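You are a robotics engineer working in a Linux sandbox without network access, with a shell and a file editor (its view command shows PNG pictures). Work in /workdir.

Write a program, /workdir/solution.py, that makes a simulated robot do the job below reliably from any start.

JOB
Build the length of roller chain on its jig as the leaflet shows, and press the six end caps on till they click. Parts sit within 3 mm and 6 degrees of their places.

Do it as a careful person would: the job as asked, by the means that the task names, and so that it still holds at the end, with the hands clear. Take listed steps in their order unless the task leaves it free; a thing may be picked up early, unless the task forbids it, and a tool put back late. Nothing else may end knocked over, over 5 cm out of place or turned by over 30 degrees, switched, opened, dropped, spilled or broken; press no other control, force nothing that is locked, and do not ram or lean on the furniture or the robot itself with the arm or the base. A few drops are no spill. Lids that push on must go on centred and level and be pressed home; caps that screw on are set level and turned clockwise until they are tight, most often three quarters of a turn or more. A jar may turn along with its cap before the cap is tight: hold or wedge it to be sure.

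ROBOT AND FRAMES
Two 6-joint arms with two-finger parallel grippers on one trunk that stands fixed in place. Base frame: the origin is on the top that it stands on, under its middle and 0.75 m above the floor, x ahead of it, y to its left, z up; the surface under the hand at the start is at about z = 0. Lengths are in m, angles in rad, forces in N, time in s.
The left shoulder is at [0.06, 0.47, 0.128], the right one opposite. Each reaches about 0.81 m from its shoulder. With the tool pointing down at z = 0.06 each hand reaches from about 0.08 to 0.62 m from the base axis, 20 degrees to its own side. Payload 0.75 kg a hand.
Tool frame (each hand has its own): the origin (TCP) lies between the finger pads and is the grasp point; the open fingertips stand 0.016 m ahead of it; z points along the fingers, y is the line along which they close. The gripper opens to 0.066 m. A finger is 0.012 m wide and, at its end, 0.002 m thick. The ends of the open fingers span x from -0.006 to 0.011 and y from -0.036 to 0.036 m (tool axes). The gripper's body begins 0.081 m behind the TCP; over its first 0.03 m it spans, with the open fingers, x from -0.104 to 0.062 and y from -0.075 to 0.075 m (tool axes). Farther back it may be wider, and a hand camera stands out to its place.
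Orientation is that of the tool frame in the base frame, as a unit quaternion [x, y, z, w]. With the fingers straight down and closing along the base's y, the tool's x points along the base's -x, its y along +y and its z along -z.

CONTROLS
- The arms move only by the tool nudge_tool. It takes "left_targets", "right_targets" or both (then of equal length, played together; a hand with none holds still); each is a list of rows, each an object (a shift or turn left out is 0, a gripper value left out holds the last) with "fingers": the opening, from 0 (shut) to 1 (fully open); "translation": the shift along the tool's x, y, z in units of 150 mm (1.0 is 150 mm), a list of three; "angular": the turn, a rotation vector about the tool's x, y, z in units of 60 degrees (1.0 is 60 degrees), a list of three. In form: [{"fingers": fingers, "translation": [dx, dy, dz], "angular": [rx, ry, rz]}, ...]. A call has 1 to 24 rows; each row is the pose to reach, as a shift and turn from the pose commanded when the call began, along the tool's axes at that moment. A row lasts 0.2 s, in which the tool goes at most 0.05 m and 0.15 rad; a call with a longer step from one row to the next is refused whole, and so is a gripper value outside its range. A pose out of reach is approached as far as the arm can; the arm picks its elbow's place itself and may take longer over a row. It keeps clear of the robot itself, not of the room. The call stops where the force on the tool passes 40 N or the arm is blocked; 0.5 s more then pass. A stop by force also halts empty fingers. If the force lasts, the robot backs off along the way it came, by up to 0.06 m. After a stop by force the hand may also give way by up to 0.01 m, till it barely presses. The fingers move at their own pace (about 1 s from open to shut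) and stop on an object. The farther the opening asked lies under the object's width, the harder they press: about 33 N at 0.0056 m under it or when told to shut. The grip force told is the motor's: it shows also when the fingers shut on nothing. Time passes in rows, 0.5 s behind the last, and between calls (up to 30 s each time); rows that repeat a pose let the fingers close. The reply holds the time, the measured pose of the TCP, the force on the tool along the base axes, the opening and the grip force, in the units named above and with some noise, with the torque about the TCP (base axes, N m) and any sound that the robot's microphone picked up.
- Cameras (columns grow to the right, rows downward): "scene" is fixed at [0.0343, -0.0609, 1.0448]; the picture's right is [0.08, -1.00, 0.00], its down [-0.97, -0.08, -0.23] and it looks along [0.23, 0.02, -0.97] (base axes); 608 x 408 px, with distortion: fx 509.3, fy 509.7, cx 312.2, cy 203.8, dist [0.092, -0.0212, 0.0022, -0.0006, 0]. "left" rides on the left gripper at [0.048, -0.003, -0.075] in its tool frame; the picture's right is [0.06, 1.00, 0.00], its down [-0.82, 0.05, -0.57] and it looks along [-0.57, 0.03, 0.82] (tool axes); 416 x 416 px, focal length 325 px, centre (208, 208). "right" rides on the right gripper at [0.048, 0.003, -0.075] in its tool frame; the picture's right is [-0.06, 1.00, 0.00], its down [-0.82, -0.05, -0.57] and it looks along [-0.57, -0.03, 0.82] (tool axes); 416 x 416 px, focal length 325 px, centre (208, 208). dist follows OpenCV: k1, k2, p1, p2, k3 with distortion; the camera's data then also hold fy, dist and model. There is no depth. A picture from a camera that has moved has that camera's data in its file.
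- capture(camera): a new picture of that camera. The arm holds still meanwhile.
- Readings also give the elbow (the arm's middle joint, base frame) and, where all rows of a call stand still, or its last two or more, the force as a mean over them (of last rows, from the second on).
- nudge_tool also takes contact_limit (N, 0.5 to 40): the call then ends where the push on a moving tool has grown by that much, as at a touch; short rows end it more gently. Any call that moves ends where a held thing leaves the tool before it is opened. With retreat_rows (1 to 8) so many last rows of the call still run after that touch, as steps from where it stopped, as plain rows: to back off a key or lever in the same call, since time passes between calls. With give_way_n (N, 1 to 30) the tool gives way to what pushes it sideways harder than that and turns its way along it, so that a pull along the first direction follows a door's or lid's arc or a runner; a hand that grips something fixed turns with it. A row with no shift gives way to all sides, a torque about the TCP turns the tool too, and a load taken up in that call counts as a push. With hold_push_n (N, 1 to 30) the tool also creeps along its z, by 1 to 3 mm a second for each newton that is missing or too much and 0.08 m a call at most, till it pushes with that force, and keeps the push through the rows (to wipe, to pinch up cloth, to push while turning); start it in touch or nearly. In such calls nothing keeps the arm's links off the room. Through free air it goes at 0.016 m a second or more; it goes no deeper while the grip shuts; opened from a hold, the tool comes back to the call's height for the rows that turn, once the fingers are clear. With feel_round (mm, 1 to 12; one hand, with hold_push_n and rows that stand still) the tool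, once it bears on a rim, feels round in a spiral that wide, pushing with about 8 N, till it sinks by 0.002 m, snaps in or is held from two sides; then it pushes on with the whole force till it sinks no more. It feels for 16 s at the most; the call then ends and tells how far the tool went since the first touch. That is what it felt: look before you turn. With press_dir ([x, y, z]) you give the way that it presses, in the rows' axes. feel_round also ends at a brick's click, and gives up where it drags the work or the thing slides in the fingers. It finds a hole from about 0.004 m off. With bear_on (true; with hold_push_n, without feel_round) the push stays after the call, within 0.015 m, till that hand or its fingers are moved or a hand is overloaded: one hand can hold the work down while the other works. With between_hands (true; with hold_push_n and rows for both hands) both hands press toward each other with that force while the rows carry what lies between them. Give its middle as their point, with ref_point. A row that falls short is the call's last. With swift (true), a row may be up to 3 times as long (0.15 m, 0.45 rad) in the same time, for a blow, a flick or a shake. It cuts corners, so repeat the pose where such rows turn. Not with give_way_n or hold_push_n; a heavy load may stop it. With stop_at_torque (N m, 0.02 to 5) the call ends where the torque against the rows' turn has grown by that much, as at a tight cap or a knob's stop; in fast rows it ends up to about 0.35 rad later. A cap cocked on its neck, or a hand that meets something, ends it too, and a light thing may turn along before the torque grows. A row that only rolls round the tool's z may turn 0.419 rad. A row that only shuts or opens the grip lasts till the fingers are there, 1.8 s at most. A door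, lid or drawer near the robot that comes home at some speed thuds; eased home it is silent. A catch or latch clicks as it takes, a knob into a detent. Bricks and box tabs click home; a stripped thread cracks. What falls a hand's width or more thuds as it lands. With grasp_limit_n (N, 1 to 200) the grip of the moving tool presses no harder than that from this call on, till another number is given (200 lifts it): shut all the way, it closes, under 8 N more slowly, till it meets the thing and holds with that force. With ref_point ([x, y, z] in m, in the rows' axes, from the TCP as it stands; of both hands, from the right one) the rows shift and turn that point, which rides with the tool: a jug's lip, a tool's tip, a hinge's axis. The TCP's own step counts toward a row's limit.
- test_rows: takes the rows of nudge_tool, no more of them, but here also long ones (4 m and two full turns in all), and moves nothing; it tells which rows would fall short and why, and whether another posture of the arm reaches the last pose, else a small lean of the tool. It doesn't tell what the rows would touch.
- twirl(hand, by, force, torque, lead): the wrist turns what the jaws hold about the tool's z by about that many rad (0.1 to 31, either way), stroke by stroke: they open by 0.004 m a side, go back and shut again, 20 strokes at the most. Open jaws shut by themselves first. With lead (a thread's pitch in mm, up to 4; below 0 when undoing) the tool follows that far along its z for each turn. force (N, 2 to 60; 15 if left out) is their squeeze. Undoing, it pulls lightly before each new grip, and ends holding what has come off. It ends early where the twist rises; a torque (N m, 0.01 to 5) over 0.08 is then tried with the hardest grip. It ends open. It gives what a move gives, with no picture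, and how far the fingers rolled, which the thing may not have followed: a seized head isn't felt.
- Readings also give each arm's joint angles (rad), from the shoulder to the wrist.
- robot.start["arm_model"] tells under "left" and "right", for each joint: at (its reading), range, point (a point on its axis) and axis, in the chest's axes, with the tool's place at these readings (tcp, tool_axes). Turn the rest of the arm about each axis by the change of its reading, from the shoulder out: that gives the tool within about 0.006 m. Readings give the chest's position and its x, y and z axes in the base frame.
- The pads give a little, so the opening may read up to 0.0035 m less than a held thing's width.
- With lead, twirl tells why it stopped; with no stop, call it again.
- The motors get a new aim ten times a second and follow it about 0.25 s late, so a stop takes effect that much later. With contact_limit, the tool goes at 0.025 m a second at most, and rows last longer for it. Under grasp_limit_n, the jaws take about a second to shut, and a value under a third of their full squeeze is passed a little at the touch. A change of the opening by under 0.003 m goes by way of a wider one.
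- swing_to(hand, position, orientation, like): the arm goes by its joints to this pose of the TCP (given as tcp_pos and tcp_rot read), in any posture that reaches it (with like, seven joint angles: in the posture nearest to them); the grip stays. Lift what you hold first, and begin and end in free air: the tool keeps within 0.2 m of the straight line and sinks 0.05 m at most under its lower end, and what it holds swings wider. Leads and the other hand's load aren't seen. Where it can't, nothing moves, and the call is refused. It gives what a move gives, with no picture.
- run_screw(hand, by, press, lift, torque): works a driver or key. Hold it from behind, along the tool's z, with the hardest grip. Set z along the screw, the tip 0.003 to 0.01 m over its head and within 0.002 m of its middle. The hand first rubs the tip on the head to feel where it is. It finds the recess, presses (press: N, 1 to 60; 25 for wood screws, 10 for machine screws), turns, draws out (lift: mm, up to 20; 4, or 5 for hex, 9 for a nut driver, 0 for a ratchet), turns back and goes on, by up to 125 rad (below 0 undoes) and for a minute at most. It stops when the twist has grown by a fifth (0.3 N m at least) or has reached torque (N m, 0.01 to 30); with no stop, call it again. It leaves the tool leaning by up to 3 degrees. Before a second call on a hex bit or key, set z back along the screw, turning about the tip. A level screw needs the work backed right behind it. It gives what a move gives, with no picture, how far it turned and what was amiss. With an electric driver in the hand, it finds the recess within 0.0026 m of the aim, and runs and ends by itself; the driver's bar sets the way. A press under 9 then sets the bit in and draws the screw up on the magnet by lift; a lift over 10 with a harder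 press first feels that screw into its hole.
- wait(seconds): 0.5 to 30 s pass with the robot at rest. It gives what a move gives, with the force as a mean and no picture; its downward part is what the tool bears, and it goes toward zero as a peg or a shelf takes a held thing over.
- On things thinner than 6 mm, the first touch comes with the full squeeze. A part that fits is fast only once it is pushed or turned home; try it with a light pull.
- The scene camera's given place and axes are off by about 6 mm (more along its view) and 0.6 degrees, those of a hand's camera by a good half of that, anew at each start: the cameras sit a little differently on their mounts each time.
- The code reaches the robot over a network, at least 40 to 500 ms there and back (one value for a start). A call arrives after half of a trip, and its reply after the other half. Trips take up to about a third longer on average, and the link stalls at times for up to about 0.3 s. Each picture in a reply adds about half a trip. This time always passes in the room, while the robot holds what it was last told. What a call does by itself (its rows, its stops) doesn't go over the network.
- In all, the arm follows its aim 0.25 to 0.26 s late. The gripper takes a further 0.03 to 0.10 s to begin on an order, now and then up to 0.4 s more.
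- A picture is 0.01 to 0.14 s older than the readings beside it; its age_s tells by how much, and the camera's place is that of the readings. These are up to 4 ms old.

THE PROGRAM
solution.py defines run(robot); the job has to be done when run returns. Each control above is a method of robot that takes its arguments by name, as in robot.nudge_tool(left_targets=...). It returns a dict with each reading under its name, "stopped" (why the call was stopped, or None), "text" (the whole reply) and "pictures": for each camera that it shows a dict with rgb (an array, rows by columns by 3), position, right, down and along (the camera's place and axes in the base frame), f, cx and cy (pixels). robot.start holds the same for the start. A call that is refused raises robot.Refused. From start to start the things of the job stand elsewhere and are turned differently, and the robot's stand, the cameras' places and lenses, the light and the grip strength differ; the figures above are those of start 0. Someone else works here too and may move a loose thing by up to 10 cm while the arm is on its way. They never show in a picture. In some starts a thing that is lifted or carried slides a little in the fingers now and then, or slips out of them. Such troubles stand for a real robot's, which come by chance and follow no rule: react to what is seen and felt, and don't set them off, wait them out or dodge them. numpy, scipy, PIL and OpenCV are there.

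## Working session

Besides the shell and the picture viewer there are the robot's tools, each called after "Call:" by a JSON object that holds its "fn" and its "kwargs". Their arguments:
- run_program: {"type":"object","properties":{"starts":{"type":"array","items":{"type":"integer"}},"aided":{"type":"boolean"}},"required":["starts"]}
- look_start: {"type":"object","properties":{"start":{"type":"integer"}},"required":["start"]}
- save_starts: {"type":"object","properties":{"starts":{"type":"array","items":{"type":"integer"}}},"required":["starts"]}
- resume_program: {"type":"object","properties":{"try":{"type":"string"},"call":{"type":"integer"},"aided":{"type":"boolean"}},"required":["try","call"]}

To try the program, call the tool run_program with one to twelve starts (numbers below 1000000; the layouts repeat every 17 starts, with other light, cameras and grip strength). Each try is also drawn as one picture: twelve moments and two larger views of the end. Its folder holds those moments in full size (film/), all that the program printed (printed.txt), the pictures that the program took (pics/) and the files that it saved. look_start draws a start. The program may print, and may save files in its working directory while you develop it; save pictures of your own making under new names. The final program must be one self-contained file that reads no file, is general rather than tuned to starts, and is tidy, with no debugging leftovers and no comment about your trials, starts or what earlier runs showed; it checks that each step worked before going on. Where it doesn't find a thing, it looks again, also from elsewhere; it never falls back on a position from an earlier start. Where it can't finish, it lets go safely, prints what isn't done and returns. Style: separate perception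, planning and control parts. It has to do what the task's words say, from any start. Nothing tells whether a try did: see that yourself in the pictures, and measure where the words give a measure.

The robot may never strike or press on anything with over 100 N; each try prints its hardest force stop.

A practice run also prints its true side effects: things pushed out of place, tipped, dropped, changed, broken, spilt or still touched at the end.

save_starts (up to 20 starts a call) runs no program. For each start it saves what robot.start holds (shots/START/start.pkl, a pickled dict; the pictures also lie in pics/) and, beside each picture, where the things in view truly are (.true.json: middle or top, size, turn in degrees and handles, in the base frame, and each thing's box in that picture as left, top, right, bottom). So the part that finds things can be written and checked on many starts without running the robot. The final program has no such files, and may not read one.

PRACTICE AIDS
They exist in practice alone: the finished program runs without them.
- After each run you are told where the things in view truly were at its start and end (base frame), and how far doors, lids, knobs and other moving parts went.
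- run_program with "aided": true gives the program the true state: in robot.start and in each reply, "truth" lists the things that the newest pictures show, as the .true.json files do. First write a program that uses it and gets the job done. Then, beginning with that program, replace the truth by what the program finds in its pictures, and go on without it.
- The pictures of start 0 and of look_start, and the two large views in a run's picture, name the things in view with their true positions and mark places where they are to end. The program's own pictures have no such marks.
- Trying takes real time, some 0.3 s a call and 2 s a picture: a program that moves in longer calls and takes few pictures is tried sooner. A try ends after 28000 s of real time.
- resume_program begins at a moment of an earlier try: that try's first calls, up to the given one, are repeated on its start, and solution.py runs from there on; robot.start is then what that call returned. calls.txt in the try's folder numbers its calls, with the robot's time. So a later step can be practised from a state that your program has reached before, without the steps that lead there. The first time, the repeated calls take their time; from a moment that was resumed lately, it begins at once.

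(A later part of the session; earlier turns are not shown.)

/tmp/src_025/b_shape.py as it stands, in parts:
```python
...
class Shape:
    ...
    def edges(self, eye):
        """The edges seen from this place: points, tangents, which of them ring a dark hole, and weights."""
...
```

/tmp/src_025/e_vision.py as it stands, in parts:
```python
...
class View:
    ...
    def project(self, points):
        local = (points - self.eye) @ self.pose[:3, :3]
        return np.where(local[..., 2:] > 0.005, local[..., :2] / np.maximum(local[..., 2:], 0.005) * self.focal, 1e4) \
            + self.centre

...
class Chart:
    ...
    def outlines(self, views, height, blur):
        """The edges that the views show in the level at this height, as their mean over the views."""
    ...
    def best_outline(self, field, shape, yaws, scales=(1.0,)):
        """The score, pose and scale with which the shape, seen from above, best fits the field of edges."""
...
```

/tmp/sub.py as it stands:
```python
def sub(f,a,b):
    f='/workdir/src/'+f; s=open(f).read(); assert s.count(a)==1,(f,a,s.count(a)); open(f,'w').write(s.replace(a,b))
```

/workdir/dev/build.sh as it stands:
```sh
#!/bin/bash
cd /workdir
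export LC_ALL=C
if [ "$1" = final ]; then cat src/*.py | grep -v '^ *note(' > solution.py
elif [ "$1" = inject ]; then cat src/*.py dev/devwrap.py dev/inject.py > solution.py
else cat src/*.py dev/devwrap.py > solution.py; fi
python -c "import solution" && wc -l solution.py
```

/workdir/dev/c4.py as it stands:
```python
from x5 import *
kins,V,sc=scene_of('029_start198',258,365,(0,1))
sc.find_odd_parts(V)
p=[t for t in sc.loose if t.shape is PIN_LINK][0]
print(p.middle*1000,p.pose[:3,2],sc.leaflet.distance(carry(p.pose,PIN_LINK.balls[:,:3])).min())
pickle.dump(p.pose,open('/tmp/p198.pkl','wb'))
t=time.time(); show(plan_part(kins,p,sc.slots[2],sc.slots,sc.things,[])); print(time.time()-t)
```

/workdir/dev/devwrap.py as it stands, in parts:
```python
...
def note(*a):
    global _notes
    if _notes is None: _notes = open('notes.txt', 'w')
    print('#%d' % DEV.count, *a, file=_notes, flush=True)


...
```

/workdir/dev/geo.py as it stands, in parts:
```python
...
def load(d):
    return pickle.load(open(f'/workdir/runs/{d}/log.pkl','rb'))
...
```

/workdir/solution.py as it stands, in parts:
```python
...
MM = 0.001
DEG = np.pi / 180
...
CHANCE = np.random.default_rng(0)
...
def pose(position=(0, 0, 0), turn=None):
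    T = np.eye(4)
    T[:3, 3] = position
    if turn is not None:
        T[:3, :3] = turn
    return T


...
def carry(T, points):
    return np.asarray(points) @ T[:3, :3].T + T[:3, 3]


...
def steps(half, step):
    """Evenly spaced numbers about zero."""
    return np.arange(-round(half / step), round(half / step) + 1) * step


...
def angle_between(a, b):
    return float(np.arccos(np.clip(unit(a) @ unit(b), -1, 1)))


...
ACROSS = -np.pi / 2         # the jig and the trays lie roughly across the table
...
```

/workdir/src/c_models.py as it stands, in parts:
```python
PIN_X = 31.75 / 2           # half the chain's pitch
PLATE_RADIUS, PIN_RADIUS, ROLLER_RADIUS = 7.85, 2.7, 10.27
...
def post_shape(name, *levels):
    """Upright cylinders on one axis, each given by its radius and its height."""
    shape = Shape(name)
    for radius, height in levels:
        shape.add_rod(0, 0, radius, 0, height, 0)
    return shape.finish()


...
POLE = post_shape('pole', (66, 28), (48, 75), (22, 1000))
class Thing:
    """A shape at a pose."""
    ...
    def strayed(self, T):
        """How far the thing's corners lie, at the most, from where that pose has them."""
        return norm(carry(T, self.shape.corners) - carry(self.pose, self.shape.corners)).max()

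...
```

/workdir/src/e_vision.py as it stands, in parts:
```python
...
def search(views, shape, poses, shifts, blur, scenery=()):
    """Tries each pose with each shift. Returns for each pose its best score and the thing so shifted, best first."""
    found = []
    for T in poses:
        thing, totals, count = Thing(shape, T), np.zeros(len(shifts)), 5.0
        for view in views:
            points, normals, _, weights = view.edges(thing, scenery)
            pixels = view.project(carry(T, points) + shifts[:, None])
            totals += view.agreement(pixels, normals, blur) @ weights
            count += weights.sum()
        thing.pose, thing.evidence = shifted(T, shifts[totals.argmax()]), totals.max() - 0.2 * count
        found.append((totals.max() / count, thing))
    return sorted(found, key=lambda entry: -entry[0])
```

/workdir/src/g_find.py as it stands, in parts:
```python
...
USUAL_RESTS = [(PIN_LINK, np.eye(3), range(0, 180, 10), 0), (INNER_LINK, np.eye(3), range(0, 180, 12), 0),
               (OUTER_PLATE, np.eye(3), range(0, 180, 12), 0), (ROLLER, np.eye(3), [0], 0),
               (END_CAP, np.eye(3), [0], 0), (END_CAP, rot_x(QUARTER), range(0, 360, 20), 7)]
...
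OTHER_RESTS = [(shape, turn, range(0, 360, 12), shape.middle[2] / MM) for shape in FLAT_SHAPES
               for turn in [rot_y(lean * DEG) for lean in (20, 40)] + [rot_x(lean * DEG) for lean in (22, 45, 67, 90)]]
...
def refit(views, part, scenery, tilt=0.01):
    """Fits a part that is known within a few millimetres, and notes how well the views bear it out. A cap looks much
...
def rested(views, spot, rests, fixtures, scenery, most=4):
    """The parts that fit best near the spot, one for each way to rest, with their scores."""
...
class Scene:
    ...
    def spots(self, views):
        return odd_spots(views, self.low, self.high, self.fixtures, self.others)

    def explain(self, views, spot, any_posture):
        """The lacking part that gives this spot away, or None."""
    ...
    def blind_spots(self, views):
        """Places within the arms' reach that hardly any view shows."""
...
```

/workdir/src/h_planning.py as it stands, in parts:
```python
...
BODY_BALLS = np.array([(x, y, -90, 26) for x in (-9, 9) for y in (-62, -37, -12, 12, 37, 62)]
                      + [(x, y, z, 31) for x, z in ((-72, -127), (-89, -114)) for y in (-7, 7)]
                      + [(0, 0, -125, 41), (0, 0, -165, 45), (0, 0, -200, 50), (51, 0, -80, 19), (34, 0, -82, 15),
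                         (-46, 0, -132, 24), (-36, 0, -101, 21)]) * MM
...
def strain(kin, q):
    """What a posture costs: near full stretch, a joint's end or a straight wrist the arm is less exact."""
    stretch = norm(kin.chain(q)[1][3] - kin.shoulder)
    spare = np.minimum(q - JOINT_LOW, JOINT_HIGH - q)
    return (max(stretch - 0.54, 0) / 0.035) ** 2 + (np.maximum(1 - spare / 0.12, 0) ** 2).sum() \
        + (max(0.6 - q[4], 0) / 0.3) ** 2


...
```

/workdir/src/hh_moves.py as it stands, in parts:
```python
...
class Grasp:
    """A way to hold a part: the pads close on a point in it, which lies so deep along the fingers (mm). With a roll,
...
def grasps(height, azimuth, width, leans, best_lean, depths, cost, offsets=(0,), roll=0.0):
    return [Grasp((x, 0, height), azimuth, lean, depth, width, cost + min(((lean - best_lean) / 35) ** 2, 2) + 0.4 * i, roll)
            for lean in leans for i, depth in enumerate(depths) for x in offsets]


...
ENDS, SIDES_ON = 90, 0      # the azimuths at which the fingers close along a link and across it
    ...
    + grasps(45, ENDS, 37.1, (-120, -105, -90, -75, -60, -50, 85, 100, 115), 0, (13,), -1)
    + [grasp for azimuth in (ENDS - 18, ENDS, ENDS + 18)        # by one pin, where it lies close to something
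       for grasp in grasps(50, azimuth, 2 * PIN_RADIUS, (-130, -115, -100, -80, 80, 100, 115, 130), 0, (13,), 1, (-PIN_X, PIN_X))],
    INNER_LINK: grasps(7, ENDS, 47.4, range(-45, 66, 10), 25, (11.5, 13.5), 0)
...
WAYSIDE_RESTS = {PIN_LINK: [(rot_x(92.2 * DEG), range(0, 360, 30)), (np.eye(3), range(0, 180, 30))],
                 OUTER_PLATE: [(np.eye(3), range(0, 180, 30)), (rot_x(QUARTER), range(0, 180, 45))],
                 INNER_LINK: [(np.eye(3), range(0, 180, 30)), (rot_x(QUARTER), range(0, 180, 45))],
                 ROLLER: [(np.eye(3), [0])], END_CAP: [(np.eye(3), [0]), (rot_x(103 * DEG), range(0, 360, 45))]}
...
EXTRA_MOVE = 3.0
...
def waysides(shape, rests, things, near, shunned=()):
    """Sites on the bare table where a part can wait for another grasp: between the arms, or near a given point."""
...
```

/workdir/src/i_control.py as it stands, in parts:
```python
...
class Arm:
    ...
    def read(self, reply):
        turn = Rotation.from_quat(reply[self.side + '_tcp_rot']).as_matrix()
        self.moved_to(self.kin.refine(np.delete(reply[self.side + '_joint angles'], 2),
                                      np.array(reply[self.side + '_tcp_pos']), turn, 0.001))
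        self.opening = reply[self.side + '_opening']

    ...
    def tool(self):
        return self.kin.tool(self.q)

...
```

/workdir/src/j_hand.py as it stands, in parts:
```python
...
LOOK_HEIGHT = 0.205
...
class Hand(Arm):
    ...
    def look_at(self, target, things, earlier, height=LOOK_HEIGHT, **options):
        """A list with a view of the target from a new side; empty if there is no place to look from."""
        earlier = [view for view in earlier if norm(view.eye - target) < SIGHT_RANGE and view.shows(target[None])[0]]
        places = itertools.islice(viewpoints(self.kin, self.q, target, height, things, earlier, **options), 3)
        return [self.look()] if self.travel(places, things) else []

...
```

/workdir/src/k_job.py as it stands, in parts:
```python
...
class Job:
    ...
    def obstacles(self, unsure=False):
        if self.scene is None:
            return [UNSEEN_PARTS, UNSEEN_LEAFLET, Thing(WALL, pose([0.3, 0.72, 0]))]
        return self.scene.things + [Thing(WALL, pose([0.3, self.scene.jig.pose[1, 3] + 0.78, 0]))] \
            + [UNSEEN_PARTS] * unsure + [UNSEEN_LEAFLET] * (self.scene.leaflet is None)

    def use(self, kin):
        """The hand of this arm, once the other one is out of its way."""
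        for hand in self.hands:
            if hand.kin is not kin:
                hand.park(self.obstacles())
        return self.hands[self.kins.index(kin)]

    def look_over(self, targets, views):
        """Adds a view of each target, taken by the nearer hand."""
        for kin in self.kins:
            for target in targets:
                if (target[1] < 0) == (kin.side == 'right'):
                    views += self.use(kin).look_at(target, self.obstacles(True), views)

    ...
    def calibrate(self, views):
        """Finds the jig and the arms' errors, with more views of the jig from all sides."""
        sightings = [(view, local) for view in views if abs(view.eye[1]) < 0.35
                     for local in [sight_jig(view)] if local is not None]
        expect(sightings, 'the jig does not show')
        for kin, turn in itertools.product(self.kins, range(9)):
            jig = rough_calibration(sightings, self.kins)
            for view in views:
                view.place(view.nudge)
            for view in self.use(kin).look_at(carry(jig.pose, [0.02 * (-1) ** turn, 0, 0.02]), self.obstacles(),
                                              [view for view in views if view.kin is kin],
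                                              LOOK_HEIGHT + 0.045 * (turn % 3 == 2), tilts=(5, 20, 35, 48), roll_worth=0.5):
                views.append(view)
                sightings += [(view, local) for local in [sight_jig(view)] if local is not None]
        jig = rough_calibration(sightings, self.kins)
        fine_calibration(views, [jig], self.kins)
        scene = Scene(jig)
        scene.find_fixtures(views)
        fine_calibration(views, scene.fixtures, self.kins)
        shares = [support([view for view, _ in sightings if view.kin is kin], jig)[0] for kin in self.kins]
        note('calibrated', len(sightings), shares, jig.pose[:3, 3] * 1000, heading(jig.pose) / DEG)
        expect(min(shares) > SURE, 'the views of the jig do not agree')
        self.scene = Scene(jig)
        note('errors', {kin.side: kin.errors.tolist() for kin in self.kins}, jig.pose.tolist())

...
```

```bash
cd /workdir/src; grep -n "dark" e_vision.py | cut -c1-170; for f in *.py; do awk -v f=$f 'length>120 && !/^ *note\(/ {print f":"FNR": "$0}' $f; done
```

```text
83:        ring a dark hole (the normal points out of it), and weights. An edge that is seen end on counts less."""
85:        points, tangents, dark, weights = thing.shape.edges(eye)
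93:        return points, normals, dark[seen], weights[seen]
95:    def match(self, pixels, normals, dark, reach):
101:        strength = np.where(dark[:, None], np.maximum(steps[..., 0], 0), norm(steps))
213:            points, normals, dark, weights = view.edges(guess.thing, scenery)
216:                offsets, clear = view.match(pixels, normals, dark, reach)
252:        points, normals, dark, weights = view.edges(thing, scenery)
b_shape.py:71:                               ((x - a, x + a), (y - b, y + b), (bottom, top)))) for x, y, a, b, bottom, top in self.boxes]
c_models.py:165: BODY = [Thing(POLE, pose())] + [Thing(post_shape('arm base', (106, 8), (70, 130)), pose([0.06, y, 0])) for y in (0.47, -0.47)]
g_find.py:22:     tray = Thing(shape, chart.best_outline(chart.outlines(views, 16 * MM, 2 * MM), shape, ACROSS + steps(44, 2) * DEG)[1])
g_find.py:57:                                view.pick(view.oddness(fixtures, others), view.project(points)), np.inf) for view in views])
g_find.py:180:     best = max([same] + slid, key=lambda part: part.share + 0.04 * (part is same) - 0.005 * norm(part.middle - same.middle) / MM)
g_find.py:228:         return BODY + [self.leaflet] * (self.leaflet is not None) + self.loose + [slot for slot in self.slots if slot.filled]
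g_find.py:298:         for part in sorted(filter(None, (self.explain(views, spot, True) for spot in spots)), key=lambda part: -part.evidence):
g_find.py:310:             rests = [(shape, turn, yaws, along) for shape, turn, _, along in USUAL_RESTS + OTHER_RESTS if shape is part.shape]
g_find.py:311:             others = [refit(views, trial, near, 0.12) for _, trial in rested(views, part.middle, rests, self.fixtures, near, 8)]
h_planning.py:27:     held = [] if load is None else [np.column_stack([carry(load.pose, load.shape.balls[:, :3]), load.shape.balls[:, 3]])]
h_planning.py:124:             news = min([angle_between(sight, target - view.eye) + roll_worth * angle_between(turn[:, 1], view.tool[:3, 1])
h_planning.py:128:             options.append((0.05 * np.abs(q - q_now).max() + 0.1 * strain(kin, q) + 2 * (sight @ across) ** 2 + hidden - news
hh_moves.py:23:     return [Grasp((x, 0, height), azimuth, lean, depth, width, cost + min(((lean - best_lean) / 35) ** 2, 2) + 0.4 * i, roll)
hh_moves.py:39:        for grasp in grasps(50, azimuth, 2 * PIN_RADIUS, (-130, -115, -100, -80, 80, 100, 115, 130), 0, (13,), 1, (-PIN_X, PIN_X))],
hh_moves.py:203:     link can also go by way of another of the slots: into an empty one, or after the link in a filled one has moved on."""
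hh_moves.py:216:     stops = waysides(part.shape, WAYSIDE_RESTS[part.shape], things, part.middle, shunned) if best.cost > EXTRA_MOVE else ()
i_control.py:103:         now, turned, wanted = (carry(T, points)[:, 2].mean() for T in (self.tool, self.kin.tool(self.q + shoulder), goal))
j_hand.py:36:         self.held = self.grasp = None       # the part in the fingers, as a Thing in the tool's frame, and how it is held
j_hand.py:108:         askew = to_twist(inverse(self.tool @ pinch) @ goal @ pinch) * [1, 0, 1, 0, 1, 0]       # the pads true up the rest
k_job.py:66:                                               LOOK_HEIGHT + 0.045 * (turn % 3 == 2), tilts=(5, 20, 35, 48), roll_worth=0.5):
k_job.py:94:         if any(slot.shape in (PIN_LINK, INNER_LINK) for slot in scene.due):     # pin links stand loose till tied together
k_job.py:101:             self.look_over([spot for spot in scene.spots(views)[:most] for _ in range(2)] + scene.blind_spots(views)[:6], views)
k_job.py:132:         expect((share > DOUBTFUL or amount < 15) and part.strayed(before) < 7 * MM, 'the %s is not as it seemed' % part.shape.name)
k_job.py:142:         expect(hand.look_at_load() or move.end.slot is None, 'the %s does not show in the fingers' % hand.held.shape.name)
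```

```bash
cd /workdir/src; sed -n 68,72p b_shape.py; sed -n 52,58p g_find.py; sed -n 250,254p e_vision.py; cat > /tmp/e1.py <<'EOF'
exec(open('/tmp/sub.py').read())
sub('c_models.py',"""BODY = [Thing(POLE, pose())] + [Thing(post_shape('arm base', (106, 8), (70, 130)), pose([0.06, y, 0])) for y in (0.47, -0.47)]""",
"""ARM_BASE = post_shape('arm base', (106, 8), (70, 130))
BODY = [Thing(POLE, pose())] + [Thing(ARM_BASE, pose([0.06, y, 0])) for y in (0.47, -0.47)]""")
sub('g_find.py',"""    tray = Thing(shape, chart.best_outline(chart.outlines(views, 16 * MM, 2 * MM), shape, ACROSS + steps(44, 2) * DEG)[1])
""","""    outlines = chart.outlines(views, 16 * MM, 2 * MM)
    tray = Thing(shape, chart.best_outline(outlines, shape, ACROSS + steps(44, 2) * DEG)[1])
""")
sub('g_find.py',"""view.project(points)), np.inf) for view in views])""","""view.project(points)), np.inf)
                      for view in views])""")
sub('g_find.py',"""    best = max([same] + slid, key=lambda""","""    best = max([same] + slid,
               key=lambda""")
sub('g_find.py',"""        return BODY + [self.leaflet] * (self.leaflet is not None) + self.loose + [slot for slot in self.slots if slot.filled]""",
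"""        built = [slot for slot in self.slots if slot.filled]
        return BODY + [self.leaflet] * (self.leaflet is not None) + self.loose + built""")
sub('g_find.py',"""        for part in sorted(filter(None, (self.explain(views, spot, True) for spot in spots)), key=lambda part: -part.evidence):
""","""        parts = filter(None, (self.explain(views, spot, True) for spot in spots))
        for part in sorted(parts, key=lambda part: -part.evidence):
""")
sub('g_find.py',"""for shape, turn, _, along in USUAL_RESTS + OTHER_RESTS if shape is part.shape]
            others = [refit(views, trial, near, 0.12) for _, trial in rested(views, part.middle, rests, self.fixtures, near, 8)]""",
"""for shape, turn, _, along in USUAL_RESTS + OTHER_RESTS
                     if shape is part.shape]
            others = [refit(views, other, near, 0.12)
                      for _, other in rested(views, part.middle, rests, self.fixtures, near, 8)]""")
sub('h_planning.py',"""    held = [] if load is None else [np.column_stack([carry(load.pose, load.shape.balls[:, :3]), load.shape.balls[:, 3]])]
    return np.vstack([finger, finger * [1, -1, 1, 1], BODY_BALLS] + held)""",
"""    balls = [finger, finger * [1, -1, 1, 1], BODY_BALLS]
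    if load is not None:
        balls.append(np.column_stack([carry(load.pose, load.shape.balls[:, :3]), load.shape.balls[:, 3]]))
    return np.vstack(balls)""")
sub('h_planning.py',"""            news = min([angle_between(sight, target - view.eye) + roll_worth * angle_between(turn[:, 1], view.tool[:3, 1])
                        for view in earlier] + [0.7 + roll_worth])""",
"""            news = min([angle_between(sight, target - view.eye)
                        + roll_worth * angle_between(turn[:, 1], view.tool[:3, 1]) for view in earlier]
                       + [0.7 + roll_worth])""")
sub('h_planning.py',"""            options.append((0.05 * np.abs(q - q_now).max() + 0.1 * strain(kin, q) + 2 * (sight @ across) ** 2 + hidden - news
                            + 0.6 * (tilt > (max(tilts) + 1) * DEG) + 0.04 * CHANCE.random(), tuple(q)))""",
"""            effort = 0.05 * np.abs(q - q_now).max() + 0.1 * strain(kin, q)
            unfit = 2 * (sight @ across) ** 2 + hidden + 0.6 * (tilt > (max(tilts) + 1) * DEG)
            options.append((effort + unfit - news + 0.04 * CHANCE.random(), tuple(q)))""")
sub('hh_moves.py',"""    return [Grasp((x, 0, height), azimuth, lean, depth, width, cost + min(((lean - best_lean) / 35) ** 2, 2) + 0.4 * i, roll)
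""","""    return [Grasp((x, 0, height), azimuth, lean, depth, width,
                  cost + min(((lean - best_lean) / 35) ** 2, 2) + 0.4 * i, roll)
""")
sub('hh_moves.py',"""    + [grasp for azimuth in (ENDS - 18, ENDS, ENDS + 18)        # by one pin, where it lies close to something
       for grasp in grasps(50, azimuth, 2 * PIN_RADIUS, (-130, -115, -100, -80, 80, 100, 115, 130), 0, (13,), 1, (-PIN_X, PIN_X))],""",
"""    + [grasp for azimuth in (ENDS - 18, ENDS, ENDS + 18) for grasp in grasps(     # by one pin, if it lies hemmed in
        50, azimuth, 2 * PIN_RADIUS, (-130, -115, -100, -80, 80, 100, 115, 130), 0, (13,), 2.5, (-PIN_X, PIN_X))],""")
sub('hh_moves.py',"""A pin
    link can also go by way of another of the slots: into an empty one, or after the link in a filled one has moved on.\"\"\"""",
"""A pin
    link can also go by way of another slot: into an empty one, or after the link in a filled one has moved on.\"\"\"""")
sub('hh_moves.py',"""    stops = waysides(part.shape, WAYSIDE_RESTS[part.shape], things, part.middle, shunned) if best.cost > EXTRA_MOVE else ()
""","""    rests = WAYSIDE_RESTS[part.shape]
    stops = waysides(part.shape, rests, things, part.middle, shunned) if best.cost > EXTRA_MOVE else ()
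""")
sub('i_control.py',"""        now, turned, wanted = (carry(T, points)[:, 2].mean() for T in (self.tool, self.kin.tool(self.q + shoulder), goal))""",
"""        now, turned, wanted = (carry(T, points)[:, 2].mean()
                               for T in (self.tool, self.kin.tool(self.q + shoulder), goal))""")
sub('j_hand.py',"""        self.held = self.grasp = None       # the part in the fingers, as a Thing in the tool's frame, and how it is held
""","""        self.held = None        # the part in the fingers, as a Thing in the tool's frame
        self.grasp = None       # how it was taken
""")
sub('j_hand.py',"""* [1, 0, 1, 0, 1, 0]       # the pads true up the rest""","""* [1, 0, 1, 0, 1, 0]    # the pads true up the rest""")
sub('k_job.py',"""            for view in self.use(kin).look_at(carry(jig.pose, [0.02 * (-1) ** turn, 0, 0.02]), self.obstacles(),
                                              [view for view in views if view.kin is kin],
                                              LOOK_HEIGHT + 0.045 * (turn % 3 == 2), tilts=(5, 20, 35, 48), roll_worth=0.5):""",
"""            target, height = carry(jig.pose, [0.02 * (-1) ** turn, 0, 0.02]), LOOK_HEIGHT + 0.045 * (turn % 3 == 2)
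            for view in self.use(kin).look_at(target, self.obstacles(), [view for view in views if view.kin is kin],
                                              height, tilts=(5, 20, 35, 48), roll_worth=0.5):""")
sub('k_job.py',"""for slot in scene.due):     # pin links stand loose till tied together
            for slot in scene.slots:
""","""for slot in scene.due):
            for slot in scene.slots:        # pin links stand loose till they are tied together
""")
sub('k_job.py',"""            self.look_over([spot for spot in scene.spots(views)[:most] for _ in range(2)] + scene.blind_spots(views)[:6], views)
""","""            twice = [spot for spot in scene.spots(views)[:most] for _ in range(2)]
            self.look_over(twice + scene.blind_spots(views)[:6], views)
""")
sub('k_job.py',"""part.strayed(before) < 7 * MM, 'the %s is not""","""part.strayed(before) < 7 * MM,
               'the %s is not""")
sub('k_job.py',"""move.end.slot is None, 'the %s does not""","""move.end.slot is None,
               'the %s does not""")
sub('e_vision.py',"""        points, normals, dark, weights = view.edges(thing, scenery)
""","""        points, normals, _, weights = view.edges(thing, scenery)
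""")
sub('b_shape.py',"""(bottom, top)))) for x, y, a, b, bottom, top in self.boxes]""","""(bottom, top))))
                for x, y, a, b, bottom, top in self.boxes]""")
EOF
python /tmp/e1.py; cd ..; dev/build.sh final;  awk 'length>120 {print FNR": "$0}' solution.py; sed -n 66,73p src/b_shape.py
```

```text
        self.round, self.flip = not len(self.boxes), pose(2 * self.middle, rot_x(np.pi))
        self.corners = np.array(list(itertools.product(*zip(self.low, self.high))))
        self.solids = [grid(*(np.linspace(low, high, 2 + int((high - low) / 0.04)) for low, high in
                              ((x - a, x + a), (y - b, y + b), (bottom, top)))) for x, y, a, b, bottom, top in self.boxes]
        self.solids += [np.vstack([[x, y, z] + radius * circle(np.arange(12) * np.pi / 6)
        return np.column_stack([places[:, :2], np.minimum(floor_height(places, fixtures) + 7 * MM, 25 * MM)])

    chart = Chart(low, high, 2.5 * MM)
    points = raised(chart.places.reshape(-1, 3))
    votes = np.array([np.where(norm(points - view.eye) < SIGHT_RANGE,
                               view.pick(view.oddness(fixtures, others), view.project(points)), np.inf) for view in views])
    count = np.isfinite(votes).sum(0)
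    total = count = 0.0
    for view in views:
        points, normals, dark, weights = view.edges(thing, scenery)
        total += weights @ view.agreement(view.project(carry(thing.pose, points)), normals, 0.5)
        count += weights.sum()
2169 solution.py
        self.high = np.r_[(boxes[:, :2] + boxes[:, 2:4]).max(0), boxes[:, 5].max()]
        self.middle, self.radius = (self.low + self.high) / 2, norm(self.high - self.low) / 2
        self.round, self.flip = not len(self.boxes), pose(2 * self.middle, rot_x(np.pi))
        self.corners = np.array(list(itertools.product(*zip(self.low, self.high))))
        self.solids = [grid(*(np.linspace(low, high, 2 + int((high - low) / 0.04)) for low, high in
                              ((x - a, x + a), (y - b, y + b), (bottom, top))))
                for x, y, a, b, bottom, top in self.boxes]
        self.solids += [np.vstack([[x, y, z] + radius * circle(np.arange(12) * np.pi / 6)
```

```bash
cd /workdir; sed -i 's/^                for x, y, a, b, bottom, top in self.boxes\]$/                       for x, y, a, b, bottom, top in self.boxes]/' src/b_shape.py; dev/build.sh final; rm -rf /tmp/src_034; cp -r src /tmp/src_034; cp solution.py /tmp/final_034.py; cd dev; python c4.py 2>&1 | tail -2 | cut -c1-200; cd ..; cmp solution.py /tmp/final_034.py; grep -c "note(" solution.py
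```

```text
2169 solution.py
pin link 3    left  cost 8.5 (g4.5 a0.0 b0.0) from [420.  15.   6.] to [104. 123.   8.] lean 8/8 w 5 open 23 d 13 short 0 at [-15.9   0.   50. ]
6.137490272521973
0
```

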